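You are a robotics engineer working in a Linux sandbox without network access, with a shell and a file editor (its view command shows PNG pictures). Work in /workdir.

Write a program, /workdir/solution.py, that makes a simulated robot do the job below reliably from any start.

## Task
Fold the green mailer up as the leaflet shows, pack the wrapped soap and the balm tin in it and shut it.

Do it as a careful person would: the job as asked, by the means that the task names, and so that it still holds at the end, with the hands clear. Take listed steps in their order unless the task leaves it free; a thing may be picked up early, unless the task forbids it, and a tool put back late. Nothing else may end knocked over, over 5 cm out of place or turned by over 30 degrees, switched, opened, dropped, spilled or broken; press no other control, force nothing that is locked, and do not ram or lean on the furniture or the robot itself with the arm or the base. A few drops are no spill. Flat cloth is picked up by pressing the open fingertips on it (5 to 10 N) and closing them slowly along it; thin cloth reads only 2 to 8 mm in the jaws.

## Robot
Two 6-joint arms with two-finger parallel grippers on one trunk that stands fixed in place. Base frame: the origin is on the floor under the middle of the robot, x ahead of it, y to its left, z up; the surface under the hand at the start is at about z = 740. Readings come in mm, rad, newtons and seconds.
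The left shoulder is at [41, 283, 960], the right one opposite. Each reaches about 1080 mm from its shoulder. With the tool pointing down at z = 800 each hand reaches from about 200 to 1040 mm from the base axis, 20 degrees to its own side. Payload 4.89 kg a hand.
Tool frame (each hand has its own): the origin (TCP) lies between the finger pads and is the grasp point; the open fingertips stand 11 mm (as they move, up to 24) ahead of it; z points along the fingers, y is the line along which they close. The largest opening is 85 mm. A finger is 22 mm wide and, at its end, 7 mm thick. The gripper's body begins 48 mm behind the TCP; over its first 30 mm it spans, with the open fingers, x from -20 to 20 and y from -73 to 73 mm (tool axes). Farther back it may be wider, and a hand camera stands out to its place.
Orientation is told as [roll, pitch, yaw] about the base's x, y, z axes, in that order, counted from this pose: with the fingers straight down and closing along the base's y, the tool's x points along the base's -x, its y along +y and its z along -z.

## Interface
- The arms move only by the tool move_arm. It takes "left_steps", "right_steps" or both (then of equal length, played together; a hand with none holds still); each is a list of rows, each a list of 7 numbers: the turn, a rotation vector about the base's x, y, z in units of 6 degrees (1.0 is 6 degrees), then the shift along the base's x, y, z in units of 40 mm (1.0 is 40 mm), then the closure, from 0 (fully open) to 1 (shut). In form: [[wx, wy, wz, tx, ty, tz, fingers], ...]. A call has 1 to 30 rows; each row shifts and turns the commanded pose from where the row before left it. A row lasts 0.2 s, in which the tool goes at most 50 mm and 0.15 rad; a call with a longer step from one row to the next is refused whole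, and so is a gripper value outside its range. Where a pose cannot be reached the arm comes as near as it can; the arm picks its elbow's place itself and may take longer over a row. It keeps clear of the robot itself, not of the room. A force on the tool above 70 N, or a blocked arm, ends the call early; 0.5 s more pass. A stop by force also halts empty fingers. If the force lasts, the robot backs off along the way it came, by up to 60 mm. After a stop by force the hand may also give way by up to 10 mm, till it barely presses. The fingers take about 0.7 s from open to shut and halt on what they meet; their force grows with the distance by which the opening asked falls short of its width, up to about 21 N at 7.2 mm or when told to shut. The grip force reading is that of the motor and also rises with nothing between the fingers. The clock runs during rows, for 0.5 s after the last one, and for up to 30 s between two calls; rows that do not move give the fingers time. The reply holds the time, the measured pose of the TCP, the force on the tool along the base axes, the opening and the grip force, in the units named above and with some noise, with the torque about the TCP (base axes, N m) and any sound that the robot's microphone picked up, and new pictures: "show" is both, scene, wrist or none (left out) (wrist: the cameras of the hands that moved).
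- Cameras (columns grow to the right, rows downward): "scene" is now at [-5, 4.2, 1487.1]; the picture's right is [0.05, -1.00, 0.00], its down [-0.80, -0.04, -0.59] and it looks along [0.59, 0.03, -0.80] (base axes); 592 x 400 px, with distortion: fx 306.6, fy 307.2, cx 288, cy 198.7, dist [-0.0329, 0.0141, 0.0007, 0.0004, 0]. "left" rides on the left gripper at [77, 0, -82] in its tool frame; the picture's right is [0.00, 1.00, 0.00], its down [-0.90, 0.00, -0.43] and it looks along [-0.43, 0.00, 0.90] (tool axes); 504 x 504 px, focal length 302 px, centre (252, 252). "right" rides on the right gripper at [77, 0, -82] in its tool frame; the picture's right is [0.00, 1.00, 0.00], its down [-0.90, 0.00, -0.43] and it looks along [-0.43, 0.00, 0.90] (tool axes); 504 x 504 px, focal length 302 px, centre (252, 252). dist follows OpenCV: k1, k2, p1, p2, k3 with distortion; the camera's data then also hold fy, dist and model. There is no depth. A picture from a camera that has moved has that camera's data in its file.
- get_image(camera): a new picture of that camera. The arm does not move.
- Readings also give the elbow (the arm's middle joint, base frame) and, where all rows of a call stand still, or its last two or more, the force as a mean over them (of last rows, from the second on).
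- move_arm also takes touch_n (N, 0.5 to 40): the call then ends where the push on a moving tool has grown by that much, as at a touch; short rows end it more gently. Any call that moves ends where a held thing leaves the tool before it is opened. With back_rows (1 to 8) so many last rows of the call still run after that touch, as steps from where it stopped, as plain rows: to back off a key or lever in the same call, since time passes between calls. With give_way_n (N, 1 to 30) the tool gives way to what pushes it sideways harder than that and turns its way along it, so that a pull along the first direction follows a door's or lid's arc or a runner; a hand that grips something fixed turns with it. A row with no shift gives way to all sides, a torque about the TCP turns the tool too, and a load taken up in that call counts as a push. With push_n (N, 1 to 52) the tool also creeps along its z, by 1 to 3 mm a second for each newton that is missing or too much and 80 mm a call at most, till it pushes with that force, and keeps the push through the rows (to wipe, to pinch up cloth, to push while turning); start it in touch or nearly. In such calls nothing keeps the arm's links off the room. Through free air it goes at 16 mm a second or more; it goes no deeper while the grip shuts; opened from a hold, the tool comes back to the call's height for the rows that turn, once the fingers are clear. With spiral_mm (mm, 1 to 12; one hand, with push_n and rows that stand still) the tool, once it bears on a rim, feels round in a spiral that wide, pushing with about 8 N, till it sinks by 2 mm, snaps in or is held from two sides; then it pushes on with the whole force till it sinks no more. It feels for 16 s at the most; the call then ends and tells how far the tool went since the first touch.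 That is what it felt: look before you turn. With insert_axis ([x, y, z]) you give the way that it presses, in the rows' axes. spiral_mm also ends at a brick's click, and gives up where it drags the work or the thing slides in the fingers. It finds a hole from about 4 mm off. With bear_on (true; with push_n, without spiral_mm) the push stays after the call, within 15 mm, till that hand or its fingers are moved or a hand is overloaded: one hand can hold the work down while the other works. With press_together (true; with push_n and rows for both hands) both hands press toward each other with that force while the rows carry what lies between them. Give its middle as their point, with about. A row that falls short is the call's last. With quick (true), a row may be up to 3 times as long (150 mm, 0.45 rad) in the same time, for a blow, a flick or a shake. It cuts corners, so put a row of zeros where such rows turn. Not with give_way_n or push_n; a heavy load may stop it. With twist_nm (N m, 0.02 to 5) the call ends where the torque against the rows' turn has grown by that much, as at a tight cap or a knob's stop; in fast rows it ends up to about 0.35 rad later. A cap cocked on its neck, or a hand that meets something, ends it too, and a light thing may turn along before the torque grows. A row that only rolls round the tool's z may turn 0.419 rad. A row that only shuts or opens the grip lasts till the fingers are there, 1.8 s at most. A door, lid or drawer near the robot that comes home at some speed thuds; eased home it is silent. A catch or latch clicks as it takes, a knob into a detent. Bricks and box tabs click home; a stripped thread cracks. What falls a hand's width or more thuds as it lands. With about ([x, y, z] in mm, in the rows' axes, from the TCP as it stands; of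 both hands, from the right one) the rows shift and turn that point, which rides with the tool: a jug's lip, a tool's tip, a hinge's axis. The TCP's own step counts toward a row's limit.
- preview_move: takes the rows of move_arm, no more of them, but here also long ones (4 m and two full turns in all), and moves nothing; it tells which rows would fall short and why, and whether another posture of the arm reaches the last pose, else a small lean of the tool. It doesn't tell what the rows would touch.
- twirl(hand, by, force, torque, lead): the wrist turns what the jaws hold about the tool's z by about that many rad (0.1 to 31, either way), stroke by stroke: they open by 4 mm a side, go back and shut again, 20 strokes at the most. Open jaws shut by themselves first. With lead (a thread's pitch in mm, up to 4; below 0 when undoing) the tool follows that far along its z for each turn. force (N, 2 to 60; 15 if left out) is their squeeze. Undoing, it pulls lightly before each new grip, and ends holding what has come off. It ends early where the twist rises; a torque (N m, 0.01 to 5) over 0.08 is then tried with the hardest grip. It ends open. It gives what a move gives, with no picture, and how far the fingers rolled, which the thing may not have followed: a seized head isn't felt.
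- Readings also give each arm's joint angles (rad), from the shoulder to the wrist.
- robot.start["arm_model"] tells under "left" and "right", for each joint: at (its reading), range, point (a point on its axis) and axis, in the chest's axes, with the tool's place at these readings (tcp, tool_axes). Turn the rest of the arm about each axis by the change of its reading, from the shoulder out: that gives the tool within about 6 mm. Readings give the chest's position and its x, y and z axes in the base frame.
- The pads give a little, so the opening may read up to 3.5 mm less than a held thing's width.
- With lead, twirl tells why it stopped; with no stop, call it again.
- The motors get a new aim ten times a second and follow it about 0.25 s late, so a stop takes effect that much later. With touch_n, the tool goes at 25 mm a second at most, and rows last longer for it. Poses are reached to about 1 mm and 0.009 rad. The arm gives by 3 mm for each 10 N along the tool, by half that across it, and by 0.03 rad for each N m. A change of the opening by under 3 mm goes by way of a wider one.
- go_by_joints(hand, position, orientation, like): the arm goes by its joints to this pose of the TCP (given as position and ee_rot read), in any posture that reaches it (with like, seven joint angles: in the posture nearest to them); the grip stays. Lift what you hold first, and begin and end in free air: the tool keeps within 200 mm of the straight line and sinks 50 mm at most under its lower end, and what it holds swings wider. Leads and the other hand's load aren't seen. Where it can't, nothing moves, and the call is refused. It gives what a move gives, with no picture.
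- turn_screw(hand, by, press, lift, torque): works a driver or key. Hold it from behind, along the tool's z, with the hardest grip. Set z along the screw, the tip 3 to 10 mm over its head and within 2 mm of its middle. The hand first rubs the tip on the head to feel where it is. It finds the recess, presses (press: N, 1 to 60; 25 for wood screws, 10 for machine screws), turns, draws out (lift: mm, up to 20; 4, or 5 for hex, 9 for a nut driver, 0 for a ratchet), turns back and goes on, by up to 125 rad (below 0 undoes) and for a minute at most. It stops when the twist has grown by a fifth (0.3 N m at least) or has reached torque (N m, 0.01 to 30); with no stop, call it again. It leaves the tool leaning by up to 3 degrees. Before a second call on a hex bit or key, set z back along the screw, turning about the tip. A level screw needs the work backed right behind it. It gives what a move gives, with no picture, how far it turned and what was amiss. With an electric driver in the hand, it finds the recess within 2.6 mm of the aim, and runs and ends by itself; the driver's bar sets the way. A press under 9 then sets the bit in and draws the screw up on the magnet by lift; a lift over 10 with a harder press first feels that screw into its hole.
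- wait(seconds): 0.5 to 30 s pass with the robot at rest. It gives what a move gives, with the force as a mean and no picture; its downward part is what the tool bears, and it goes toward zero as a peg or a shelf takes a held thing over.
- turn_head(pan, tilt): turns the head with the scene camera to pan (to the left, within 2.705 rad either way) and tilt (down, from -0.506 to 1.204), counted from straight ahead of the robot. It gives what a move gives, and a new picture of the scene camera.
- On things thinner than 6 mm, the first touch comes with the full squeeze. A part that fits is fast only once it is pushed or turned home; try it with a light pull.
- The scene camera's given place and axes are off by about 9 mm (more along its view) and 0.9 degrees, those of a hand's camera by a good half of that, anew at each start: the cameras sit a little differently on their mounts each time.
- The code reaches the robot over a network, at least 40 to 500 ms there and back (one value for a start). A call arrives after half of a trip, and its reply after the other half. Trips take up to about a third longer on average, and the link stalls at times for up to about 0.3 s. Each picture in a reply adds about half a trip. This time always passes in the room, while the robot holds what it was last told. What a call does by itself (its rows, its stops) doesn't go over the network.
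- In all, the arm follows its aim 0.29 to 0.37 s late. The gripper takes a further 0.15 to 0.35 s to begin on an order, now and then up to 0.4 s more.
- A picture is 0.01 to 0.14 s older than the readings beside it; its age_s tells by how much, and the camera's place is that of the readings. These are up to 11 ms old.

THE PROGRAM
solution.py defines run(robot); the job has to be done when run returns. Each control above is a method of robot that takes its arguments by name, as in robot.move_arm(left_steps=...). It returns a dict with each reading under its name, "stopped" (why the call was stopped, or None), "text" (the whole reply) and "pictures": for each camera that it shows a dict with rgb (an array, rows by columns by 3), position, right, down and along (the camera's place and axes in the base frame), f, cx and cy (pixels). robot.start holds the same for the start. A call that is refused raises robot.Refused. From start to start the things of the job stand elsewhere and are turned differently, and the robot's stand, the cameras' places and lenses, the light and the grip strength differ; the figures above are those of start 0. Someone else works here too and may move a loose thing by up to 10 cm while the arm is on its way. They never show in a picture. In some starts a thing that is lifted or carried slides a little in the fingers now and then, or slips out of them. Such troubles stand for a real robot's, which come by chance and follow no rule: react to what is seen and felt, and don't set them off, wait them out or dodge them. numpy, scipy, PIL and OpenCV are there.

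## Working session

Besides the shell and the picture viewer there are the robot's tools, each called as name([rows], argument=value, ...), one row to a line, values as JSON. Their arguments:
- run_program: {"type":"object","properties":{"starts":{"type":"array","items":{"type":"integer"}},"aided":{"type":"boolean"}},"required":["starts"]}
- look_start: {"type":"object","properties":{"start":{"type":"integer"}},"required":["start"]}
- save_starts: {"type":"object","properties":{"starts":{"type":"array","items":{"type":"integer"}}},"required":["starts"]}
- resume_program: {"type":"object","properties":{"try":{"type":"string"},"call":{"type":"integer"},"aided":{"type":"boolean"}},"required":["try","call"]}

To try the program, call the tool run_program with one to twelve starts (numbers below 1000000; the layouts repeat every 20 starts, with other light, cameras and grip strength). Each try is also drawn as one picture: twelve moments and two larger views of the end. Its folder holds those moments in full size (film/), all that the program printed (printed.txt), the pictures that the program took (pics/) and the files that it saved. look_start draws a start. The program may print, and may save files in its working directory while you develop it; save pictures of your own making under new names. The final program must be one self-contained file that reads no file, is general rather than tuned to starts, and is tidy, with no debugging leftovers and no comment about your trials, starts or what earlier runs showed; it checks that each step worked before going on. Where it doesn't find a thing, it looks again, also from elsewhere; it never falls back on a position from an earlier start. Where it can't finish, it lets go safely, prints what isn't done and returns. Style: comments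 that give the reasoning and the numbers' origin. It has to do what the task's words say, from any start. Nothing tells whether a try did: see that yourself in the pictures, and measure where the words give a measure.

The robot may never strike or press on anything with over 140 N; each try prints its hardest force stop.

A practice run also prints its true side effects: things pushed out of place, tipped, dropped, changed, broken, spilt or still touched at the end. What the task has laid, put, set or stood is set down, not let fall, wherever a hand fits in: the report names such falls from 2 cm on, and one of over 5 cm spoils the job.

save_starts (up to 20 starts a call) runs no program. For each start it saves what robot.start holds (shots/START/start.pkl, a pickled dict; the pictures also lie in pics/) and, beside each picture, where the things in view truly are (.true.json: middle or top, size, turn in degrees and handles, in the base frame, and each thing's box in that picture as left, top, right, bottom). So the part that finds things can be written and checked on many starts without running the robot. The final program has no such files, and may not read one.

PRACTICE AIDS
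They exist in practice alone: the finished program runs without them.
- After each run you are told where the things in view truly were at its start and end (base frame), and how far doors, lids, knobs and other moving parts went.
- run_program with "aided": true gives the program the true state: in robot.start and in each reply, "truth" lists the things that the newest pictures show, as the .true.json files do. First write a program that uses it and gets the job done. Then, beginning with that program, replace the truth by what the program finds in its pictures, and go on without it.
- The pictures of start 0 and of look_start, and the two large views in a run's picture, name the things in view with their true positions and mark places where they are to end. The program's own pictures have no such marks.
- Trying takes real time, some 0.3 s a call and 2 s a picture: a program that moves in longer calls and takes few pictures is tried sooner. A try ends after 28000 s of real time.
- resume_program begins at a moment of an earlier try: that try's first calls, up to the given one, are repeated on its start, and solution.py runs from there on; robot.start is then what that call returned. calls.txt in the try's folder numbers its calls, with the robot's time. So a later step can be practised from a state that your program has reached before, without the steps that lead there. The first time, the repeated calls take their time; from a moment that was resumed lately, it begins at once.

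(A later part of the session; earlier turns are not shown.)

run_program(starts=[1000,1002,1003,1004,1005,1008,1009,1012,1013,1016,1018,1019])

```text
start 1000: the program ran to its end; ended at 441 s after 183 calls; force stops 0; side effects: none; picture: runs/032_start1000/film.png
truly, at the start (base frame, mm): green mailer middle [616.0, -50.0, 741.0], turned 74.0 degrees; wrapped soap middle [428.0, 369.0, 750.0], turned 40.0 degrees; green mailer inside top [612.0, -49.0, 742.0], turned 74.0 degrees; balm tin middle [525.0, -326.0, 749.0], turned 74.0 degrees; green mailer right back ear middle [565.0, 83.0, 741.0], turned to 0.0 degrees (shut 90.0, open 0.0); green mailer right lid wing middle [477.0, 101.0, 741.0], turned to 0.0 degrees (shut 90.0, open 0.0); green mailer right inner wall middle [669.0, 134.0, 741.0], turned to 0.0 degrees (shut 90.0, open 0.0); green mailer right wall top middle [660.0, 101.0, 741.0], turned to 0.0 degrees (shut 90.0, open 0.0); green mailer right outer wall middle [650.0, 69.0, 741.0], turned to -0.0 degrees (shut 90.0, open 0.0); green mailer lid middle [448.0, -1.0, 741.0], turned to -0.0 degrees (shut 90.0, open 0.0); green mailer back wall middle [532.0, -25.0, 741.0], turned to -0.0 degrees (shut 90.0, open 0.0); green mailer tuck flap middle [368.0, 22.0, 741.0], turned to -0.0 degrees (shut 90.0, open 0.0); green mailer right front ear middle [731.0, 35.0, 741.0], turned to -0.0 degrees (shut 90.0, open 0.0); green mailer left wall top middle [573.0, -201.0, 741.0], turned to 0.0 degrees (shut 90.0, open 0.0); green mailer left front ear middle [668.0, -182.0, 741.0], turned to -0.0 degrees (shut 90.0, open 0.0); green mailer left inner wall middle [564.0, -233.0, 741.0], turned to 0.0 degrees (shut 90.0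, open 0.0)
truly, at the end (base frame, mm): green mailer middle [548.0, -113.0, 741.0], turned -94.0 degrees; wrapped soap middle [428.0, 369.0, 750.0], turned 40.0 degrees; green mailer inside top [552.0, -113.0, 742.0], turned -94.0 degrees; balm tin middle [519.0, -523.0, 749.0], turned 74.0 degrees; green mailer right lid wing middle [602.0, -224.0, 855.0], turned to 0.5 degrees (shut 90.0, open 0.0); green mailer right inner wall middle [533.0, -303.0, 741.0], turned to 0.0 degrees (shut 90.0, open 0.0); green mailer tuck flap middle [570.0, -114.0, 920.0], turned to 49.3 degrees (shut 90.0, open 0.0); green mailer right back ear middle [609.0, -231.0, 768.0], turned to -9.5 degrees (shut 90.0, open 0.0); green mailer right wall top middle [535.0, -269.0, 741.0], turned to 0.1 degrees (shut 90.0, open 0.0); green mailer right front ear middle [469.0, -220.0, 768.0], turned to -7.2 degrees (shut 90.0, open 0.0); green mailer right outer wall middle [538.0, -235.0, 741.0], turned to -0.0 degrees (shut 90.0, open 0.0); green mailer lid middle [611.0, -118.0, 854.0], turned to 34.5 degrees (shut 90.0, open 0.0); leaflet middle [871.0, 409.0, 873.0], turned -79.0 degrees; green mailer left lid wing middle [618.0, -11.0, 855.0], turned to 0.6 degrees (shut 90.0, open 0.0); green mailer left inner wall middle [562.0, 78.0, 742.0], turned to -0.1 degrees (shut 90.0, open 0.0); green mailer left wall top middle [560.0, 44.0, 741.0], turned to 0.3 degrees (shut 90.0, open 0.0)
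truly, parts that move: green mailer right back ear turns from 90 (shut) to 0 (open) degrees: 0 at the start, -33.8 to 0.4 on the way, -9.5 at the end; green mailer right lid wing turns from 90 (shut) to 0 (open) degrees: 0 at the start, 0 to 0.6 on the way, 0.5 at the end; green mailer right inner wall turns from 90 (shut) to 0 (open) degrees: 0 at the start, 0 to 0.1 on the way, 0 at the end; green mailer right wall top turns from 90 (shut) to 0 (open) degrees: 0 at the start, 0 to 0.2 on the way, 0.1 at the end; green mailer right outer wall turns from 90 (shut) to 0 (open) degrees: -0 at the start, -0.4 to 0.1 on the way, -0 at the end; green mailer lid turns from 90 (shut) to 0 (open) degrees: -0 at the start, -0.1 to 70.1 on the way, 34.5 at the end; green mailer back wall turns from 90 (shut) to 0 (open) degrees: -0 at the start, -0.1 to 155 on the way, 70.4 at the end; green mailer tuck flap turns from 90 (shut) to 0 (open) degrees: -0 at the start, -0 to 98.7 on the way, 49.3 at the end
Stopped, as would not fold: left back ear, left front ear.  Not done: turn in the ears, fold and lock the side walls, pack the tin and the soap, fold the wings, shut the lid.

start 1002: the program ran to its end; ended at 706 s after 330 calls; force stops 0; side effects: none; picture: runs/032_start1002/film.png
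truly, at the start (base frame, mm): green mailer middle [620.0, 14.0, 741.0], turned 142.0 degrees; wrapped soap middle [702.0, 352.0, 750.0], turned -64.0 degrees; green mailer inside top [618.0, 11.0, 742.0], turned 142.0 degrees; balm tin middle [821.0, -192.0, 749.0], turned 92.0 degrees; green mailer left lid wing middle [595.0, -190.0, 741.0], turned to 0.0 degrees (shut 90.0, open 0.0); green mailer left back ear middle [656.0, -124.0, 741.0], turned to 0.0 degrees (shut 90.0, open 0.0); green mailer lid middle [512.0, -123.0, 741.0], turned to -0.0 degrees (shut 90.0, open 0.0); green mailer tuck flap middle [460.0, -188.0, 741.0], turned to -0.0 degrees (shut 90.0, open 0.0); green mailer left inner wall middle [770.0, -104.0, 741.0], turned to 0.0 degrees (shut 90.0, open 0.0); green mailer left wall top middle [744.0, -83.0, 741.0], turned to 0.0 degrees (shut 90.0, open 0.0); green mailer left outer wall middle [717.0, -62.0, 741.0], turned to -0.0 degrees (shut 90.0, open 0.0); green mailer back wall middle [566.0, -55.0, 741.0], turned to -0.0 degrees (shut 90.0, open 0.0); green mailer right front ear middle [585.0, 152.0, 741.0], turned to -0.0 degrees (shut 90.0, open 0.0); leaflet middle [920.0, 290.0, 873.0], turned -77.0 degrees; green mailer right inner wall middle [470.0, 133.0, 741.0], turned to 0.0 degrees (shut 90.0, open 0.0); green mailer right wall top middle [497.0, 112.0, 741.0], turned to 0.0 degrees (shut 90.0, open 0.0)
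truly, at the end (base frame, mm): green mailer middle [565.0, -136.0, 741.0], turned -85.0 degrees; wrapped soap middle [568.0, -115.0, 752.0], turned 4.0 degrees; balm tin middle [591.0, -175.0, 751.0], turned 94.0 degrees; green mailer right wall top middle [573.0, -224.0, 805.0], turned to 93.0 degrees (shut 90.0, open 0.0); green mailer right outer wall middle [573.0, -226.0, 773.0], turned to 89.6 degrees (shut 90.0, open 0.0); green mailer right front ear middle [540.0, -227.0, 773.0], turned to 89.5 degrees (shut 90.0, open 0.0); green mailer right lid wing middle [577.0, -214.0, 780.0], turned to 98.1 degrees (shut 90.0, open 0.0); green mailer right inner wall middle [573.0, -221.0, 773.0], turned to 86.4 degrees (shut 90.0, open 0.0); green mailer right back ear middle [606.0, -221.0, 773.0], turned to 89.5 degrees (shut 90.0, open 0.0); green mailer lid middle [570.0, -135.0, 804.0], turned to 94.7 degrees (shut 90.0, open 0.0); green mailer tuck flap middle [513.0, -140.0, 774.0], turned to 84.3 degrees (shut 90.0, open 0.0); green mailer front wall middle [507.0, -141.0, 773.0], turned to 86.2 degrees (shut 90.0, open 0.0); green mailer back wall middle [623.0, -130.0, 773.0], turned to 86.3 degrees (shut 90.0, open 0.0); leaflet middle [920.0, 290.0, 873.0], turned -77.0 degrees; green mailer left wall top middle [557.0, -47.0, 805.0], turned to 93.5 degrees (shut 90.0, open 0.0)
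truly, parts that move: green mailer left lid wing turns from 90 (shut) to 0 (open) degrees: 0 at the start, 0 to 171.9 on the way, 96.6 at the end; green mailer left back ear turns from 90 (shut) to 0 (open) degrees: 0 at the start, -38.3 to 160.6 on the way, 90 at the end; green mailer lid turns from 90 (shut) to 0 (open) degrees: -0 at the start, -5 to 94.7 on the way, 94.7 at the end; green mailer tuck flap turns from 90 (shut) to 0 (open) degrees: -0 at the start, -0 to 105.4 on the way, 84.3 at the end; green mailer left inner wall turns from 90 (shut) to 0 (open) degrees: 0 at the start, 0 to 130.2 on the way, 85.8 at the end; green mailer left wall top turns from 90 (shut) to 0 (open) degrees: 0 at the start, 0 to 95.8 on the way, 93.5 at the end; green mailer left outer wall turns from 90 (shut) to 0 (open) degrees: -0 at the start, -0.1 to 90.5 on the way, 89.6 at the end; green mailer back wall turns from 90 (shut) to 0 (open) degrees: -0 at the start, -0.1 to 156.3 on the way, 86.3 at the end
The mailer is folded, packed and shut.

start 1003: the program ran to its end; ended at 736 s after 332 calls; force stops 0; side effects: none; picture: runs/032_start1003/film.png
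truly, at the start (base frame, mm): green mailer middle [631.0, -169.0, 741.0], turned -35.0 degrees; wrapped soap middle [486.0, 57.0, 750.0], turned 161.0 degrees; green mailer inside top [633.0, -166.0, 742.0], turned -35.0 degrees; balm tin middle [626.0, -440.0, 749.0], turned 42.0 degrees; green mailer left lid wing middle [645.0, 36.0, 741.0], turned to 0.0 degrees (shut 90.0, open 0.0); green mailer left back ear middle [588.0, -34.0, 741.0], turned to 0.0 degrees (shut 90.0, open 0.0); green mailer left inner wall middle [474.0, -60.0, 741.0], turned to 0.0 degrees (shut 90.0, open 0.0); green mailer left wall top middle [502.0, -79.0, 741.0], turned to 0.0 degrees (shut 90.0, open 0.0); green mailer left outer wall middle [530.0, -99.0, 741.0], turned to -0.0 degrees (shut 90.0, open 0.0); green mailer right front ear middle [674.0, -305.0, 741.0], turned to -0.0 degrees (shut 90.0, open 0.0); green mailer lid middle [731.0, -26.0, 741.0], turned to -0.0 degrees (shut 90.0, open 0.0); green mailer back wall middle [681.0, -97.0, 741.0], turned to -0.0 degrees (shut 90.0, open 0.0); green mailer tuck flap middle [779.0, 42.0, 741.0], turned to -0.0 degrees (shut 90.0, open 0.0); green mailer front wall middle [581.0, -241.0, 741.0], turned to 0.0 degrees (shut 90.0, open 0.0); green mailer left front ear middle [489.0, -175.0, 741.0], turned to -0.0 degrees (shut 90.0, open 0.0); green mailer right wall top middle [760.0, -260.0, 741.0], turned to 0.0 degrees (shut 90.0, open 0.0)
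truly, at the end (base frame, mm): green mailer middle [561.0, -126.0, 741.0], turned -87.0 degrees; wrapped soap middle [561.0, -109.0, 752.0], turned -177.0 degrees; balm tin middle [591.0, -169.0, 751.0], turned 58.0 degrees; green mailer right wall top middle [566.0, -215.0, 805.0], turned to 84.9 degrees (shut 90.0, open 0.0); green mailer right outer wall middle [566.0, -217.0, 773.0], turned to 89.6 degrees (shut 90.0, open 0.0); green mailer right lid wing middle [569.0, -206.0, 781.0], turned to 97.1 degrees (shut 90.0, open 0.0); green mailer right front ear middle [532.0, -217.0, 773.0], turned to 89.5 degrees (shut 90.0, open 0.0); green mailer right inner wall middle [565.0, -212.0, 774.0], turned to 94.4 degrees (shut 90.0, open 0.0); green mailer right back ear middle [598.0, -213.0, 773.0], turned to 89.5 degrees (shut 90.0, open 0.0); green mailer lid middle [566.0, -126.0, 804.0], turned to 93.5 degrees (shut 90.0, open 0.0); green mailer tuck flap middle [509.0, -129.0, 775.0], turned to 85.5 degrees (shut 90.0, open 0.0); green mailer front wall middle [503.0, -129.0, 773.0], turned to 86.2 degrees (shut 90.0, open 0.0); green mailer back wall middle [619.0, -124.0, 773.0], turned to 87.0 degrees (shut 90.0, open 0.0); green mailer left wall top middle [557.0, -38.0, 805.0], turned to 91.0 degrees (shut 90.0, open 0.0)
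truly, parts that move: green mailer left lid wing turns from 90 (shut) to 0 (open) degrees: 0 at the start, 0 to 171.8 on the way, 98.3 at the end; green mailer left back ear turns from 90 (shut) to 0 (open) degrees: 0 at the start, -46.3 to 164.3 on the way, 89.5 at the end; green mailer left inner wall turns from 90 (shut) to 0 (open) degrees: 0 at the start, 0 to 130.2 on the way, 88.4 at the end; green mailer left wall top turns from 90 (shut) to 0 (open) degrees: 0 at the start, 0 to 93 on the way, 91 at the end; green mailer left outer wall turns from 90 (shut) to 0 (open) degrees: -0 at the start, -3.1 to 90.5 on the way, 89.6 at the end; green mailer right front ear turns from 90 (shut) to 0 (open) degrees: -0 at the start, -27.5 to 167.1 on the way, 89.5 at the end; green mailer lid turns from 90 (shut) to 0 (open) degrees: -0 at the start, -2 to 93.5 on the way, 93.5 at the end; green mailer back wall turns from 90 (shut) to 0 (open) degrees: -0 at the start, -0 to 158.4 on the way, 87 at the end
The mailer is folded, packed and shut.

start 1004: the program ran to its end; ended at 718 s after 321 calls; force stops 0; side effects: none; picture: runs/032_start1004/film.png
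truly, at the start (base frame, mm): green mailer middle [504.0, -154.0, 741.0], turned -23.0 degrees; wrapped soap middle [422.0, 154.0, 750.0], turned 59.0 degrees; green mailer inside top [506.0, -151.0, 742.0], turned -23.0 degrees; balm tin middle [337.0, -281.0, 749.0], turned -16.0 degrees; green mailer right front ear middle [574.0, -279.0, 741.0], turned to -0.0 degrees (shut 90.0, open 0.0); green mailer tuck flap middle [607.0, 83.0, 741.0], turned to -0.0 degrees (shut 90.0, open 0.0); green mailer lid middle [573.0, 6.0, 741.0], turned to -0.0 degrees (shut 90.0, open 0.0); green mailer left lid wing middle [476.0, 49.0, 741.0], turned to 0.0 degrees (shut 90.0, open 0.0); green mailer front wall middle [469.0, -235.0, 741.0], turned to 0.0 degrees (shut 90.0, open 0.0); green mailer right outer wall middle [617.0, -203.0, 741.0], turned to -0.0 degrees (shut 90.0, open 0.0); green mailer back wall middle [539.0, -74.0, 741.0], turned to -0.0 degrees (shut 90.0, open 0.0); green mailer right wall top middle [648.0, -217.0, 741.0], turned to 0.0 degrees (shut 90.0, open 0.0); green mailer right lid wing middle [672.0, -35.0, 741.0], turned to 0.0 degrees (shut 90.0, open 0.0); green mailer left back ear middle [434.0, -30.0, 741.0], turned to 0.0 degrees (shut 90.0, open 0.0); green mailer right inner wall middle [679.0, -230.0, 741.0], turned to 0.0 degrees (shut 90.0, open 0.0); green mailer right back ear middle [642.0, -120.0, 741.0], turned to 0.0 degrees (shut 90.0, open 0.0)
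truly, at the end (base frame, mm): green mailer middle [522.0, -133.0, 741.0], turned -88.0 degrees; wrapped soap middle [524.0, -114.0, 752.0], turned 2.0 degrees; green mailer inside top [526.0, -133.0, 742.0], turned -88.0 degrees; balm tin middle [547.0, -177.0, 751.0], turned -16.0 degrees; green mailer right lid wing middle [561.0, -211.0, 862.0], turned to 97.7 degrees (shut 90.0, open 0.0); green mailer tuck flap middle [565.0, -131.0, 936.0], turned to 45.5 degrees (shut 90.0, open 0.0); green mailer right wall top middle [525.0, -222.0, 805.0], turned to 86.1 degrees (shut 90.0, open 0.0); leaflet middle [786.0, 332.0, 873.0], turned -106.0 degrees; green mailer right outer wall middle [525.0, -224.0, 773.0], turned to 89.6 degrees (shut 90.0, open 0.0); green mailer right back ear middle [557.0, -220.0, 772.0], turned to 89.5 degrees (shut 90.0, open 0.0); green mailer right inner wall middle [524.0, -219.0, 774.0], turned to 94.1 degrees (shut 90.0, open 0.0); green mailer lid middle [582.0, -131.0, 860.0], turned to -1.2 degrees (shut 90.0, open 0.0); green mailer right front ear middle [491.0, -222.0, 773.0], turned to 89.5 degrees (shut 90.0, open 0.0); green mailer back wall middle [578.0, -131.0, 773.0], turned to 88.5 degrees (shut 90.0, open 0.0); green mailer front wall middle [464.0, -135.0, 773.0], turned to 86.6 degrees (shut 90.0, open 0.0); green mailer left lid wing middle [555.0, -53.0, 862.0], turned to 99.0 degrees (shut 90.0, open 0.0)
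truly, parts that move: green mailer right front ear turns from 90 (shut) to 0 (open) degrees: -0 at the start, -28.1 to 162.5 on the way, 89.5 at the end; green mailer tuck flap turns from 90 (shut) to 0 (open) degrees: -0 at the start, -0 to 88.1 on the way, 45.5 at the end; green mailer lid turns from 90 (shut) to 0 (open) degrees: -0 at the start, -7.3 to 5.3 on the way, -1.2 at the end; green mailer left lid wing turns from 90 (shut) to 0 (open) degrees: 0 at the start, 0 to 172 on the way, 99 at the end; green mailer front wall turns from 90 (shut) to 0 (open) degrees: 0 at the start, 0 to 153.6 on the way, 86.6 at the end; green mailer right outer wall turns from 90 (shut) to 0 (open) degrees: -0 at the start, -0.1 to 90.5 on the way, 89.6 at the end; green mailer back wall turns from 90 (shut) to 0 (open) degrees: -0 at the start, -0 to 156.5 on the way, 88.5 at the end; green mailer right wall top turns from 90 (shut) to 0 (open) degrees: 0 at the start, 0 to 88.6 on the way, 86.1 at the end
Stopped, as the holding hand does not bear on the mailer.  Not done: shut the lid.

start 1005: the program ran to its end; ended at 653 s after 321 calls; force stops 0; side effects: none; picture: runs/032_start1005/film.png
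truly, at the start (base frame, mm): green mailer middle [637.0, 135.0, 741.0], turned 177.0 degrees; wrapped soap middle [677.0, 443.0, 750.0], turned -173.0 degrees; green mailer inside top [637.0, 131.0, 742.0], turned 177.0 degrees; balm tin middle [627.0, -234.0, 749.0], turned 80.0 degrees; leaflet middle [917.0, 408.0, 873.0], turned -79.0 degrees; green mailer tuck flap middle [622.0, -123.0, 741.0], turned to -0.0 degrees (shut 90.0, open 0.0); green mailer front wall middle [642.0, 222.0, 741.0], turned to 0.0 degrees (shut 90.0, open 0.0); green mailer lid middle [627.0, -40.0, 741.0], turned to -0.0 degrees (shut 90.0, open 0.0); green mailer right lid wing middle [520.0, -34.0, 741.0], turned to 0.0 degrees (shut 90.0, open 0.0); green mailer left front ear middle [755.0, 214.0, 741.0], turned to -0.0 degrees (shut 90.0, open 0.0); green mailer left lid wing middle [733.0, -47.0, 741.0], turned to 0.0 degrees (shut 90.0, open 0.0); green mailer right front ear middle [529.0, 228.0, 741.0], turned to -0.0 degrees (shut 90.0, open 0.0); green mailer back wall middle [632.0, 47.0, 741.0], turned to -0.0 degrees (shut 90.0, open 0.0); green mailer right back ear middle [519.0, 55.0, 741.0], turned to 0.0 degrees (shut 90.0, open 0.0); green mailer left outer wall middle [760.0, 127.0, 741.0], turned to -0.0 degrees (shut 90.0, open 0.0); green mailer left back ear middle [745.0, 42.0, 741.0], turned to 0.0 degrees (shut 90.0, open 0.0)
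truly, at the end (base frame, mm): green mailer middle [531.0, -139.0, 741.0], turned -90.0 degrees; wrapped soap middle [534.0, -118.0, 752.0], turned 179.0 degrees; balm tin middle [558.0, -183.0, 751.0], turned 90.0 degrees; green mailer right wall top middle [530.0, -228.0, 805.0], turned to 84.7 degrees (shut 90.0, open 0.0); green mailer right outer wall middle [530.0, -230.0, 773.0], turned to 89.6 degrees (shut 90.0, open 0.0); green mailer right back ear middle [563.0, -228.0, 773.0], turned to 89.5 degrees (shut 90.0, open 0.0); green mailer right lid wing middle [535.0, -219.0, 780.0], turned to 96.5 degrees (shut 90.0, open 0.0); green mailer right inner wall middle [530.0, -225.0, 774.0], turned to 94.6 degrees (shut 90.0, open 0.0); green mailer right front ear middle [497.0, -227.0, 773.0], turned to 89.5 degrees (shut 90.0, open 0.0); green mailer lid middle [536.0, -139.0, 804.0], turned to 94.5 degrees (shut 90.0, open 0.0); green mailer back wall middle [589.0, -139.0, 773.0], turned to 86.3 degrees (shut 90.0, open 0.0); green mailer tuck flap middle [479.0, -138.0, 774.0], turned to 84.5 degrees (shut 90.0, open 0.0); green mailer front wall middle [473.0, -138.0, 773.0], turned to 86.4 degrees (shut 90.0, open 0.0); leaflet middle [917.0, 408.0, 873.0], turned -79.0 degrees; green mailer left wall top middle [532.0, -50.0, 805.0], turned to 86.8 degrees (shut 90.0, open 0.0)
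truly, parts that move: green mailer tuck flap turns from 90 (shut) to 0 (open) degrees: -0 at the start, -0 to 103.1 on the way, 84.5 at the end; green mailer front wall turns from 90 (shut) to 0 (open) degrees: 0 at the start, 0 to 154.1 on the way, 86.4 at the end; green mailer lid turns from 90 (shut) to 0 (open) degrees: -0 at the start, -6.1 to 94.5 on the way, 94.5 at the end; green mailer right lid wing turns from 90 (shut) to 0 (open) degrees: 0 at the start, 0 to 169.9 on the way, 96.5 at the end; green mailer left front ear turns from 90 (shut) to 0 (open) degrees: -0 at the start, -29.3 to 159.9 on the way, 89.5 at the end; green mailer left lid wing turns from 90 (shut) to 0 (open) degrees: 0 at the start, 0 to 172 on the way, 96.7 at the end; green mailer right front ear turns from 90 (shut) to 0 (open) degrees: -0 at the start, -29.2 to 164.9 on the way, 89.5 at the end; green mailer back wall turns from 90 (shut) to 0 (open) degrees: -0 at the start, -0.1 to 157.3 on the way, 86.3 at the end
The mailer is folded, packed and shut.

start 1008: the program ran to its end; ended at 725 s after 317 calls; force stops 0; side effects: none; picture: runs/032_start1008/film.png
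truly, at the start (base frame, mm): green mailer middle [636.0, 109.0, 741.0], turned -151.0 degrees; wrapped soap middle [526.0, 391.0, 750.0], turned 51.0 degrees; green mailer inside top [638.0, 105.0, 742.0], turned -151.0 degrees; balm tin middle [625.0, -194.0, 749.0], turned 120.0 degrees; green mailer front wall middle [594.0, 185.0, 741.0], turned to 0.0 degrees (shut 90.0, open 0.0); green mailer right front ear middle [495.0, 129.0, 741.0], turned to -0.0 degrees (shut 90.0, open 0.0); green mailer right lid wing middle [628.0, -97.0, 741.0], turned to 0.0 degrees (shut 90.0, open 0.0); green mailer left front ear middle [693.0, 239.0, 741.0], turned to -0.0 degrees (shut 90.0, open 0.0); green mailer right back ear middle [579.0, -22.0, 741.0], turned to 0.0 degrees (shut 90.0, open 0.0); green mailer lid middle [721.0, -44.0, 741.0], turned to -0.0 degrees (shut 90.0, open 0.0); green mailer tuck flap middle [761.0, -118.0, 741.0], turned to -0.0 degrees (shut 90.0, open 0.0); green mailer right outer wall middle [529.0, 49.0, 741.0], turned to -0.0 degrees (shut 90.0, open 0.0); green mailer back wall middle [679.0, 31.0, 741.0], turned to -0.0 degrees (shut 90.0, open 0.0); green mailer right wall top middle [499.0, 32.0, 741.0], turned to 0.0 degrees (shut 90.0, open 0.0); green mailer right inner wall middle [469.0, 16.0, 741.0], turned to 0.0 degrees (shut 90.0, open 0.0); green mailer left outer wall middle [744.0, 168.0, 741.0], turned to -0.0 degrees (shut 90.0, open 0.0)
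truly, at the end (base frame, mm): green mailer middle [563.0, -134.0, 741.0], turned -90.0 degrees; wrapped soap middle [566.0, -115.0, 752.0], turned -1.0 degrees; balm tin middle [590.0, -178.0, 751.0], turned 125.0 degrees; green mailer right wall top middle [563.0, -223.0, 805.0], turned to 93.8 degrees (shut 90.0, open 0.0); green mailer right outer wall middle [563.0, -225.0, 773.0], turned to 89.6 degrees (shut 90.0, open 0.0); green mailer right lid wing middle [566.0, -213.0, 781.0], turned to 98.2 degrees (shut 90.0, open 0.0); green mailer right inner wall middle [563.0, -220.0, 773.0], turned to 85.6 degrees (shut 90.0, open 0.0); green mailer right front ear middle [530.0, -223.0, 773.0], turned to 89.5 degrees (shut 90.0, open 0.0); green mailer right back ear middle [596.0, -223.0, 772.0], turned to 89.5 degrees (shut 90.0, open 0.0); green mailer lid middle [567.0, -134.0, 804.0], turned to 93.1 degrees (shut 90.0, open 0.0); green mailer tuck flap middle [511.0, -134.0, 775.0], turned to 86.0 degrees (shut 90.0, open 0.0); green mailer front wall middle [506.0, -134.0, 773.0], turned to 86.6 degrees (shut 90.0, open 0.0); green mailer back wall middle [621.0, -134.0, 773.0], turned to 87.5 degrees (shut 90.0, open 0.0); green mailer left wall top middle [564.0, -45.0, 805.0], turned to 93.0 degrees (shut 90.0, open 0.0)
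truly, parts that move: green mailer front wall turns from 90 (shut) to 0 (open) degrees: 0 at the start, 0 to 153.7 on the way, 86.6 at the end; green mailer right front ear turns from 90 (shut) to 0 (open) degrees: -0 at the start, -28.3 to 166.6 on the way, 89.5 at the end; green mailer right lid wing turns from 90 (shut) to 0 (open) degrees: 0 at the start, 0 to 171.6 on the way, 98.2 at the end; green mailer left front ear turns from 90 (shut) to 0 (open) degrees: -0 at the start, -28.3 to 162.5 on the way, 89.5 at the end; green mailer right back ear turns from 90 (shut) to 0 (open) degrees: 0 at the start, -41.5 to 162.5 on the way, 89.5 at the end; green mailer lid turns from 90 (shut) to 0 (open) degrees: -0 at the start, -6.8 to 93.1 on the way, 93.1 at the end; green mailer tuck flap turns from 90 (shut) to 0 (open) degrees: -0 at the start, -0 to 105.6 on the way, 86 at the end; green mailer right outer wall turns from 90 (shut) to 0 (open) degrees: -0 at the start, -0 to 90.5 on the way, 89.6 at the end
The mailer is folded, packed and shut.

start 1009: the program ran to its end; ended at 723 s after 333 calls; force stops 0; side effects: none; picture: runs/032_start1009/film.png
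truly, at the start (base frame, mm): green mailer middle [588.0, 13.0, 741.0], turned -106.0 degrees; wrapped soap middle [618.0, 370.0, 750.0], turned -75.0 degrees; green mailer inside top [592.0, 12.0, 742.0], turned -106.0 degrees; balm tin middle [582.0, -242.0, 749.0], turned 21.0 degrees; green mailer right lid wing middle [726.0, -139.0, 741.0], turned to 0.0 degrees (shut 90.0, open 0.0); green mailer right back ear middle [639.0, -120.0, 741.0], turned to 0.0 degrees (shut 90.0, open 0.0); green mailer right inner wall middle [534.0, -170.0, 741.0], turned to 0.0 degrees (shut 90.0, open 0.0); green mailer right wall top middle [543.0, -138.0, 741.0], turned to 0.0 degrees (shut 90.0, open 0.0); green mailer right outer wall middle [553.0, -105.0, 741.0], turned to -0.0 degrees (shut 90.0, open 0.0); green mailer lid middle [756.0, -37.0, 741.0], turned to -0.0 degrees (shut 90.0, open 0.0); green mailer left inner wall middle [642.0, 196.0, 741.0], turned to 0.0 degrees (shut 90.0, open 0.0); green mailer back wall middle [672.0, -12.0, 741.0], turned to -0.0 degrees (shut 90.0, open 0.0); green mailer tuck flap middle [836.0, -60.0, 741.0], turned to -0.0 degrees (shut 90.0, open 0.0); green mailer left wall top middle [632.0, 164.0, 741.0], turned to 0.0 degrees (shut 90.0, open 0.0); green mailer left front ear middle [537.0, 146.0, 741.0], turned to -0.0 degrees (shut 90.0, open 0.0); green mailer left outer wall middle [623.0, 131.0, 741.0], turned to -0.0 degrees (shut 90.0, open 0.0)
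truly, at the end (base frame, mm): green mailer middle [569.0, -124.0, 741.0], turned -89.0 degrees; wrapped soap middle [571.0, -106.0, 752.0], turned 1.0 degrees; balm tin middle [592.0, -169.0, 751.0], turned 21.0 degrees; green mailer right wall top middle [571.0, -213.0, 805.0], turned to 91.7 degrees (shut 90.0, open 0.0); green mailer right outer wall middle [571.0, -215.0, 773.0], turned to 89.6 degrees (shut 90.0, open 0.0); green mailer right lid wing middle [575.0, -203.0, 781.0], turned to 97.8 degrees (shut 90.0, open 0.0); green mailer right front ear middle [537.0, -214.0, 773.0], turned to 89.5 degrees (shut 90.0, open 0.0); green mailer right inner wall middle [571.0, -210.0, 773.0], turned to 87.6 degrees (shut 90.0, open 0.0); green mailer right back ear middle [604.0, -212.0, 773.0], turned to 89.5 degrees (shut 90.0, open 0.0); green mailer lid middle [574.0, -124.0, 805.0], turned to 93.7 degrees (shut 90.0, open 0.0); green mailer tuck flap middle [517.0, -125.0, 776.0], turned to 85.3 degrees (shut 90.0, open 0.0); green mailer front wall middle [511.0, -125.0, 773.0], turned to 86.4 degrees (shut 90.0, open 0.0); green mailer back wall middle [627.0, -123.0, 773.0], turned to 86.3 degrees (shut 90.0, open 0.0); green mailer left wall top middle [567.0, -35.0, 805.0], turned to 92.2 degrees (shut 90.0, open 0.0)
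truly, parts that move: green mailer right lid wing turns from 90 (shut) to 0 (open) degrees: 0 at the start, 0 to 171.2 on the way, 97.8 at the end; green mailer right back ear turns from 90 (shut) to 0 (open) degrees: 0 at the start, -35.4 to 163.9 on the way, 89.5 at the end; green mailer right inner wall turns from 90 (shut) to 0 (open) degrees: 0 at the start, 0 to 129.8 on the way, 87.6 at the end; green mailer right wall top turns from 90 (shut) to 0 (open) degrees: 0 at the start, 0 to 94.1 on the way, 91.7 at the end; green mailer right outer wall turns from 90 (shut) to 0 (open) degrees: -0 at the start, -0.1 to 90.5 on the way, 89.6 at the end; green mailer lid turns from 90 (shut) to 0 (open) degrees: -0 at the start, -5 to 93.7 on the way, 93.7 at the end; green mailer left inner wall turns from 90 (shut) to 0 (open) degrees: 0 at the start, -0.1 to 129.3 on the way, 87.1 at the end; green mailer back wall turns from 90 (shut) to 0 (open) degrees: -0 at the start, -0 to 155.4 on the way, 86.3 at the end
The mailer is folded, packed and shut.

start 1012: the program ran to its end; ended at 657 s after 327 calls; force stops 0; side effects: none; picture: runs/032_start1012/film.png
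truly, at the start (base frame, mm): green mailer middle [688.0, 77.0, 741.0], turned -105.0 degrees; wrapped soap middle [688.0, 414.0, 750.0], turned 155.0 degrees; green mailer inside top [692.0, 76.0, 742.0], turned -105.0 degrees; balm tin middle [762.0, -152.0, 749.0], turned -16.0 degrees; green mailer right inner wall middle [639.0, -107.0, 741.0], turned to 0.0 degrees (shut 90.0, open 0.0); green mailer right wall top middle [648.0, -75.0, 741.0], turned to 0.0 degrees (shut 90.0, open 0.0); green mailer right back ear middle [743.0, -54.0, 741.0], turned to 0.0 degrees (shut 90.0, open 0.0); green mailer right outer wall middle [657.0, -41.0, 741.0], turned to -0.0 degrees (shut 90.0, open 0.0); green mailer right lid wing middle [831.0, -71.0, 741.0], turned to 0.0 degrees (shut 90.0, open 0.0); green mailer right front ear middle [576.0, -10.0, 741.0], turned to -0.0 degrees (shut 90.0, open 0.0); green mailer left inner wall middle [738.0, 262.0, 741.0], turned to 0.0 degrees (shut 90.0, open 0.0); green mailer left front ear middle [634.0, 209.0, 741.0], turned to -0.0 degrees (shut 90.0, open 0.0); green mailer left wall top middle [729.0, 229.0, 741.0], turned to 0.0 degrees (shut 90.0, open 0.0); green mailer back wall middle [774.0, 54.0, 741.0], turned to -0.0 degrees (shut 90.0, open 0.0); green mailer left outer wall middle [720.0, 196.0, 741.0], turned to -0.0 degrees (shut 90.0, open 0.0); green mailer lid middle [857.0, 32.0, 741.0], turned to -0.0 degrees (shut 90.0, open 0.0)
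truly, at the end (base frame, mm): green mailer middle [623.0, -124.0, 741.0], turned -88.0 degrees; wrapped soap middle [624.0, -104.0, 752.0], turned -178.0 degrees; balm tin middle [649.0, -165.0, 751.0], turned -12.0 degrees; green mailer right wall top middle [626.0, -212.0, 805.0], turned to 92.8 degrees (shut 90.0, open 0.0); green mailer right front ear middle [593.0, -213.0, 773.0], turned to 89.5 degrees (shut 90.0, open 0.0); green mailer right outer wall middle [626.0, -215.0, 773.0], turned to 89.6 degrees (shut 90.0, open 0.0); green mailer right lid wing middle [629.0, -203.0, 781.0], turned to 98.1 degrees (shut 90.0, open 0.0); green mailer right inner wall middle [626.0, -210.0, 773.0], turned to 86.6 degrees (shut 90.0, open 0.0); green mailer right back ear middle [659.0, -211.0, 773.0], turned to 89.5 degrees (shut 90.0, open 0.0); green mailer lid middle [627.0, -124.0, 805.0], turned to 92.6 degrees (shut 90.0, open 0.0); green mailer tuck flap middle [570.0, -126.0, 776.0], turned to 86.4 degrees (shut 90.0, open 0.0); green mailer front wall middle [565.0, -126.0, 773.0], turned to 85.9 degrees (shut 90.0, open 0.0); green mailer back wall middle [680.0, -122.0, 773.0], turned to 87.2 degrees (shut 90.0, open 0.0); green mailer left wall top middle [620.0, -35.0, 805.0], turned to 93.4 degrees (shut 90.0, open 0.0)
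truly, parts that move: green mailer right inner wall turns from 90 (shut) to 0 (open) degrees: 0 at the start, 0 to 128.4 on the way, 86.6 at the end; green mailer right wall top turns from 90 (shut) to 0 (open) degrees: 0 at the start, 0 to 95.7 on the way, 92.8 at the end; green mailer right back ear turns from 90 (shut) to 0 (open) degrees: 0 at the start, -38 to 164.4 on the way, 89.5 at the end; green mailer right outer wall turns from 90 (shut) to 0 (open) degrees: -0 at the start, -0.1 to 90.4 on the way, 89.6 at the end; green mailer right lid wing turns from 90 (shut) to 0 (open) degrees: 0 at the start, 0 to 172 on the way, 98.1 at the end; green mailer right front ear turns from 90 (shut) to 0 (open) degrees: -0 at the start, -27.1 to 164.3 on the way, 89.5 at the end; green mailer left inner wall turns from 90 (shut) to 0 (open) degrees: 0 at the start, -0.1 to 128.6 on the way, 85.9 at the end; green mailer left front ear turns from 90 (shut) to 0 (open) degrees: -0 at the start, -27.1 to 164.4 on the way, 89.5 at the end
The mailer is folded, packed and shut.

start 1013: the program ran to its end; ended at 723 s after 359 calls; force stops 0; side effects: none; picture: runs/032_start1013/film.png
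truly, at the start (base frame, mm): green mailer middle [527.0, 81.0, 741.0], turned -168.0 degrees; wrapped soap middle [525.0, 337.0, 750.0], turned -128.0 degrees; green mailer inside top [528.0, 77.0, 742.0], turned -168.0 degrees; balm tin middle [529.0, -277.0, 749.0], turned -46.0 degrees; leaflet middle [825.0, 404.0, 873.0], turned -94.0 degrees; green mailer left front ear middle [620.0, 189.0, 741.0], turned to -0.0 degrees (shut 90.0, open 0.0); green mailer front wall middle [509.0, 167.0, 741.0], turned to 0.0 degrees (shut 90.0, open 0.0); green mailer left wall top middle [681.0, 113.0, 741.0], turned to 0.0 degrees (shut 90.0, open 0.0); green mailer tuck flap middle [579.0, -172.0, 741.0], turned to -0.0 degrees (shut 90.0, open 0.0); green mailer left inner wall middle [714.0, 120.0, 741.0], turned to 0.0 degrees (shut 90.0, open 0.0); green mailer lid middle [562.0, -90.0, 741.0], turned to -0.0 degrees (shut 90.0, open 0.0); green mailer left outer wall middle [647.0, 106.0, 741.0], turned to -0.0 degrees (shut 90.0, open 0.0); green mailer right lid wing middle [458.0, -113.0, 741.0], turned to 0.0 degrees (shut 90.0, open 0.0); green mailer back wall middle [545.0, -5.0, 741.0], turned to -0.0 degrees (shut 90.0, open 0.0); green mailer left lid wing middle [667.0, -69.0, 741.0], turned to 0.0 degrees (shut 90.0, open 0.0); green mailer right back ear middle [433.0, -26.0, 741.0], turned to 0.0 degrees (shut 90.0, open 0.0)
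truly, at the end (base frame, mm): green mailer middle [508.0, -135.0, 741.0], turned -85.0 degrees; wrapped soap middle [510.0, -116.0, 752.0], turned -175.0 degrees; balm tin middle [537.0, -177.0, 751.0], turned -37.0 degrees; green mailer right wall top middle [516.0, -224.0, 805.0], turned to 93.0 degrees (shut 90.0, open 0.0); green mailer right outer wall middle [516.0, -226.0, 773.0], turned to 89.6 degrees (shut 90.0, open 0.0); green mailer right lid wing middle [518.0, -214.0, 781.0], turned to 97.8 degrees (shut 90.0, open 0.0); green mailer right back ear middle [549.0, -221.0, 772.0], turned to 89.5 degrees (shut 90.0, open 0.0); green mailer right inner wall middle [516.0, -221.0, 773.0], turned to 86.4 degrees (shut 90.0, open 0.0); green mailer right front ear middle [484.0, -227.0, 773.0], turned to 89.5 degrees (shut 90.0, open 0.0); leaflet middle [825.0, 404.0, 873.0], turned -94.0 degrees; green mailer lid middle [512.0, -135.0, 805.0], turned to 92.8 degrees (shut 90.0, open 0.0); green mailer back wall middle [565.0, -130.0, 773.0], turned to 87.4 degrees (shut 90.0, open 0.0); green mailer tuck flap middle [456.0, -140.0, 775.0], turned to 86.3 degrees (shut 90.0, open 0.0); green mailer front wall middle [451.0, -141.0, 773.0], turned to 86.9 degrees (shut 90.0, open 0.0); green mailer left wall top middle [500.0, -47.0, 805.0], turned to 91.8 degrees (shut 90.0, open 0.0)
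truly, parts that move: green mailer left front ear turns from 90 (shut) to 0 (open) degrees: -0 at the start, -32.5 to 165.5 on the way, 89.5 at the end; green mailer front wall turns from 90 (shut) to 0 (open) degrees: 0 at the start, 0 to 155.1 on the way, 86.9 at the end; green mailer left wall top turns from 90 (shut) to 0 (open) degrees: 0 at the start, 0 to 93.7 on the way, 91.8 at the end; green mailer tuck flap turns from 90 (shut) to 0 (open) degrees: -0 at the start, -0 to 105.1 on the way, 86.3 at the end; green mailer left inner wall turns from 90 (shut) to 0 (open) degrees: 0 at the start, 0 to 130.2 on the way, 87.6 at the end; green mailer lid turns from 90 (shut) to 0 (open) degrees: -0 at the start, -7.1 to 92.9 on the way, 92.8 at the end; green mailer left outer wall turns from 90 (shut) to 0 (open) degrees: -0 at the start, -1.8 to 90.5 on the way, 89.6 at the end; green mailer right lid wing turns from 90 (shut) to 0 (open) degrees: 0 at the start, 0 to 171.8 on the way, 97.8 at the end
The mailer is folded, packed and shut.

start 1016: the program ran to its end; ended at 651 s after 330 calls; force stops 0; side effects: none; picture: runs/032_start1016/film.png
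truly, at the start (base frame, mm): green mailer middle [563.0, 19.0, 741.0], turned 157.0 degrees; wrapped soap middle [469.0, 270.0, 750.0], turned -118.0 degrees; green mailer inside top [561.0, 15.0, 742.0], turned 157.0 degrees; balm tin middle [709.0, -375.0, 749.0], turned -162.0 degrees; green mailer left lid wing middle [591.0, -185.0, 741.0], turned to 0.0 degrees (shut 90.0, open 0.0); green mailer right front ear middle [493.0, 143.0, 741.0], turned to -0.0 degrees (shut 90.0, open 0.0); green mailer front wall middle [598.0, 99.0, 741.0], turned to 0.0 degrees (shut 90.0, open 0.0); green mailer left back ear middle [633.0, -105.0, 741.0], turned to 0.0 degrees (shut 90.0, open 0.0); green mailer right outer wall middle [450.0, 68.0, 741.0], turned to -0.0 degrees (shut 90.0, open 0.0); green mailer right wall top middle [418.0, 81.0, 741.0], turned to -0.0 degrees (shut 90.0, open 0.0); green mailer right inner wall middle [387.0, 95.0, 741.0], turned to -0.0 degrees (shut 90.0, open 0.0); green mailer left inner wall middle [738.0, -57.0, 741.0], turned to 0.0 degrees (shut 90.0, open 0.0); green mailer left wall top middle [707.0, -43.0, 741.0], turned to 0.0 degrees (shut 90.0, open 0.0); green mailer tuck flap middle [461.0, -219.0, 741.0], turned to -0.0 degrees (shut 90.0, open 0.0); leaflet middle [839.0, 399.0, 873.0], turned -93.0 degrees; green mailer lid middle [494.0, -142.0, 741.0], turned to -0.0 degrees (shut 90.0, open 0.0)
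truly, at the end (base frame, mm): green mailer middle [523.0, -124.0, 741.0], turned -90.0 degrees; wrapped soap middle [524.0, -105.0, 752.0], turned -1.0 degrees; balm tin middle [547.0, -169.0, 751.0], turned -165.0 degrees; green mailer right wall top middle [522.0, -212.0, 805.0], turned to 88.8 degrees (shut 90.0, open 0.0); green mailer right back ear middle [555.0, -212.0, 773.0], turned to 89.5 degrees (shut 90.0, open 0.0); green mailer right outer wall middle [522.0, -215.0, 773.0], turned to 89.6 degrees (shut 90.0, open 0.0); green mailer right lid wing middle [526.0, -203.0, 781.0], turned to 97.0 degrees (shut 90.0, open 0.0); green mailer right inner wall middle [522.0, -209.0, 774.0], turned to 90.5 degrees (shut 90.0, open 0.0); green mailer right front ear middle [489.0, -212.0, 773.0], turned to 89.5 degrees (shut 90.0, open 0.0); leaflet middle [839.0, 399.0, 873.0], turned -93.0 degrees; green mailer lid middle [527.0, -124.0, 805.0], turned to 92.9 degrees (shut 90.0, open 0.0); green mailer back wall middle [580.0, -124.0, 773.0], turned to 87.1 degrees (shut 90.0, open 0.0); green mailer tuck flap middle [470.0, -123.0, 776.0], turned to 86.0 degrees (shut 90.0, open 0.0); green mailer front wall middle [465.0, -123.0, 773.0], turned to 86.1 degrees (shut 90.0, open 0.0); green mailer left wall top middle [523.0, -35.0, 805.0], turned to 94.0 degrees (shut 90.0, open 0.0)
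truly, parts that move: green mailer left lid wing turns from 90 (shut) to 0 (open) degrees: 0 at the start, 0 to 172 on the way, 96.5 at the end; green mailer right front ear turns from 90 (shut) to 0 (open) degrees: -0 at the start, -28.8 to 164.6 on the way, 89.5 at the end; green mailer front wall turns from 90 (shut) to 0 (open) degrees: 0 at the start, 0 to 153.9 on the way, 86.1 at the end; green mailer left back ear turns from 90 (shut) to 0 (open) degrees: 0 at the start, -40.6 to 163 on the way, 89.5 at the end; green mailer right outer wall turns from 90 (shut) to 0 (open) degrees: -0 at the start, -0 to 90.5 on the way, 89.6 at the end; green mailer right wall top turns from 90 (shut) to 0 (open) degrees: -0 at the start, -0 to 92 on the way, 88.8 at the end; green mailer right inner wall turns from 90 (shut) to 0 (open) degrees: -0 at the start, -0 to 130.7 on the way, 90.5 at the end; green mailer left inner wall turns from 90 (shut) to 0 (open) degrees: 0 at the start, 0 to 130.4 on the way, 85.4 at the end
The mailer is folded, packed and shut.

start 1018: the program ran to its end; ended at 814 s after 338 calls; force stops 0; side effects: none; picture: runs/032_start1018/film.png
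truly, at the start (base frame, mm): green mailer middle [517.0, -81.0, 741.0], turned 18.0 degrees; wrapped soap middle [596.0, 311.0, 750.0], turned -71.0 degrees; green mailer inside top [516.0, -77.0, 742.0], turned 18.0 degrees; balm tin middle [462.0, -315.0, 749.0], turned -75.0 degrees; leaflet middle [846.0, 260.0, 873.0], turned -103.0 degrees; green mailer right lid wing middle [564.0, 119.0, 741.0], turned to 0.0 degrees (shut 90.0, open 0.0); green mailer front wall middle [545.0, -165.0, 741.0], turned to 0.0 degrees (shut 90.0, open 0.0); green mailer right back ear middle [598.0, 36.0, 741.0], turned to 0.0 degrees (shut 90.0, open 0.0); green mailer right front ear middle [652.0, -128.0, 741.0], turned to -0.0 degrees (shut 90.0, open 0.0); green mailer left front ear middle [437.0, -199.0, 741.0], turned to -0.0 degrees (shut 90.0, open 0.0); green mailer right inner wall middle [699.0, -22.0, 741.0], turned to 0.0 degrees (shut 90.0, open 0.0); green mailer right wall top middle [667.0, -32.0, 741.0], turned to 0.0 degrees (shut 90.0, open 0.0); green mailer right outer wall middle [634.0, -43.0, 741.0], turned to -0.0 degrees (shut 90.0, open 0.0); green mailer lid middle [463.0, 85.0, 741.0], turned to -0.0 degrees (shut 90.0, open 0.0); green mailer tuck flap middle [437.0, 164.0, 741.0], turned to -0.0 degrees (shut 90.0, open 0.0); green mailer back wall middle [490.0, 2.0, 741.0], turned to -0.0 degrees (shut 90.0, open 0.0)
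truly, at the end (base frame, mm): green mailer middle [528.0, -171.0, 741.0], turned -89.0 degrees; wrapped soap middle [529.0, -151.0, 752.0], turned 1.0 degrees; balm tin middle [554.0, -216.0, 751.0], turned -72.0 degrees; green mailer right wall top middle [530.0, -259.0, 805.0], turned to 94.4 degrees (shut 90.0, open 0.0); green mailer right lid wing middle [533.0, -249.0, 780.0], turned to 98.8 degrees (shut 90.0, open 0.0); green mailer right outer wall middle [530.0, -262.0, 773.0], turned to 89.6 degrees (shut 90.0, open 0.0); green mailer right back ear middle [562.0, -258.0, 773.0], turned to 89.5 degrees (shut 90.0, open 0.0); green mailer right inner wall middle [530.0, -256.0, 773.0], turned to 84.9 degrees (shut 90.0, open 0.0); green mailer lid middle [532.0, -170.0, 804.0], turned to 93.7 degrees (shut 90.0, open 0.0); leaflet middle [846.0, 260.0, 873.0], turned -103.0 degrees; green mailer back wall middle [585.0, -169.0, 773.0], turned to 87.0 degrees (shut 90.0, open 0.0); green mailer tuck flap middle [476.0, -172.0, 775.0], turned to 85.4 degrees (shut 90.0, open 0.0); green mailer front wall middle [470.0, -172.0, 773.0], turned to 87.2 degrees (shut 90.0, open 0.0); green mailer left wall top middle [526.0, -82.0, 805.0], turned to 93.2 degrees (shut 90.0, open 0.0); green mailer left lid wing middle [530.0, -91.0, 780.0], turned to 97.4 degrees (shut 90.0, open 0.0); green mailer left inner wall middle [526.0, -85.0, 773.0], turned to 86.1 degrees (shut 90.0, open 0.0)
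truly, parts that move: green mailer right lid wing turns from 90 (shut) to 0 (open) degrees: 0 at the start, 0 to 171.7 on the way, 98.8 at the end; green mailer front wall turns from 90 (shut) to 0 (open) degrees: 0 at the start, 0 to 154.4 on the way, 87.2 at the end; green mailer right back ear turns from 90 (shut) to 0 (open) degrees: 0 at the start, -40.4 to 164.1 on the way, 89.5 at the end; green mailer right front ear turns from 90 (shut) to 0 (open) degrees: -0 at the start, -30.3 to 165.5 on the way, 89.5 at the end; green mailer left front ear turns from 90 (shut) to 0 (open) degrees: -0 at the start, -30.4 to 165.2 on the way, 89.5 at the end; green mailer right inner wall turns from 90 (shut) to 0 (open) degrees: 0 at the start, -0.1 to 130.8 on the way, 84.9 at the end; green mailer right wall top turns from 90 (shut) to 0 (open) degrees: 0 at the start, -0.1 to 96.3 on the way, 94.4 at the end; green mailer right outer wall turns from 90 (shut) to 0 (open) degrees: -0 at the start, -0 to 90.4 on the way, 89.6 at the end
The mailer is folded, packed and shut.

start 1019: the program ran to its end; ended at 604 s after 311 calls; force stops 0; side effects: none; picture: runs/032_start1019/film.png
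truly, at the start (base frame, mm): green mailer middle [441.0, -97.0, 741.0], turned -127.0 degrees; wrapped soap middle [487.0, 281.0, 750.0], turned -167.0 degrees; green mailer inside top [445.0, -99.0, 742.0], turned -127.0 degrees; balm tin middle [376.0, -428.0, 749.0], turned 52.0 degrees; green mailer left inner wall middle [556.0, 56.0, 741.0], turned to 0.0 degrees (shut 90.0, open 0.0); green mailer left wall top middle [535.0, 29.0, 741.0], turned to 0.0 degrees (shut 90.0, open 0.0); green mailer left outer wall middle [515.0, 2.0, 741.0], turned to -0.0 degrees (shut 90.0, open 0.0); green mailer left front ear middle [440.0, 45.0, 741.0], turned to -0.0 degrees (shut 90.0, open 0.0); green mailer left back ear middle [578.0, -58.0, 741.0], turned to 0.0 degrees (shut 90.0, open 0.0); green mailer tuck flap middle [649.0, -251.0, 741.0], turned to -0.0 degrees (shut 90.0, open 0.0); green mailer right lid wing middle [519.0, -288.0, 741.0], turned to 0.0 degrees (shut 90.0, open 0.0); green mailer left lid wing middle [646.0, -117.0, 741.0], turned to 0.0 degrees (shut 90.0, open 0.0); green mailer front wall middle [371.0, -45.0, 741.0], turned to 0.0 degrees (shut 90.0, open 0.0); green mailer back wall middle [512.0, -150.0, 741.0], turned to -0.0 degrees (shut 90.0, open 0.0); green mailer lid middle [582.0, -201.0, 741.0], turned to -0.0 degrees (shut 90.0, open 0.0); leaflet middle [790.0, 313.0, 873.0], turned -74.0 degrees
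truly, at the end (base frame, mm): green mailer middle [521.0, -136.0, 741.0], turned -85.0 degrees; wrapped soap middle [521.0, -116.0, 752.0], turned -175.0 degrees; balm tin middle [554.0, -178.0, 751.0], turned 68.0 degrees; green mailer right wall top middle [529.0, -224.0, 805.0], turned to 94.2 degrees (shut 90.0, open 0.0); leaflet middle [790.0, 313.0, 873.0], turned -74.0 degrees; green mailer right lid wing middle [531.0, -216.0, 781.0], turned to 94.7 degrees (shut 90.0, open 0.0); green mailer right outer wall middle [529.0, -226.0, 773.0], turned to 89.6 degrees (shut 90.0, open 0.0); green mailer right back ear middle [561.0, -221.0, 773.0], turned to 89.5 degrees (shut 90.0, open 0.0); green mailer right inner wall middle [528.0, -221.0, 773.0], turned to 85.2 degrees (shut 90.0, open 0.0); green mailer right front ear middle [496.0, -227.0, 773.0], turned to 89.5 degrees (shut 90.0, open 0.0); green mailer lid middle [525.0, -135.0, 805.0], turned to 93.2 degrees (shut 90.0, open 0.0); green mailer back wall middle [578.0, -131.0, 773.0], turned to 87.0 degrees (shut 90.0, open 0.0); green mailer tuck flap middle [469.0, -140.0, 776.0], turned to 85.8 degrees (shut 90.0, open 0.0); green mailer front wall middle [463.0, -141.0, 773.0], turned to 86.4 degrees (shut 90.0, open 0.0); green mailer left wall top middle [513.0, -47.0, 805.0], turned to 93.3 degrees (shut 90.0, open 0.0); green mailer left lid wing middle [517.0, -56.0, 781.0], turned to 97.8 degrees (shut 90.0, open 0.0)
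truly, parts that move: green mailer left inner wall turns from 90 (shut) to 0 (open) degrees: 0 at the start, 0 to 129.7 on the way, 86.1 at the end; green mailer left wall top turns from 90 (shut) to 0 (open) degrees: 0 at the start, 0 to 95.6 on the way, 93.3 at the end; green mailer left outer wall turns from 90 (shut) to 0 (open) degrees: -0 at the start, -1.8 to 90.4 on the way, 89.6 at the end; green mailer left front ear turns from 90 (shut) to 0 (open) degrees: -0 at the start, -29.3 to 164.2 on the way, 89.5 at the end; green mailer left back ear turns from 90 (shut) to 0 (open) degrees: 0 at the start, -43.3 to 161.5 on the way, 89.5 at the end; green mailer tuck flap turns from 90 (shut) to 0 (open) degrees: -0 at the start, -0 to 105.7 on the way, 85.8 at the end; green mailer right lid wing turns from 90 (shut) to 0 (open) degrees: 0 at the start, 0 to 167.3 on the way, 94.7 at the end; green mailer left lid wing turns from 90 (shut) to 0 (open) degrees: 0 at the start, 0 to 172 on the way, 97.8 at the end
The mailer is folded, packed and shut.
```

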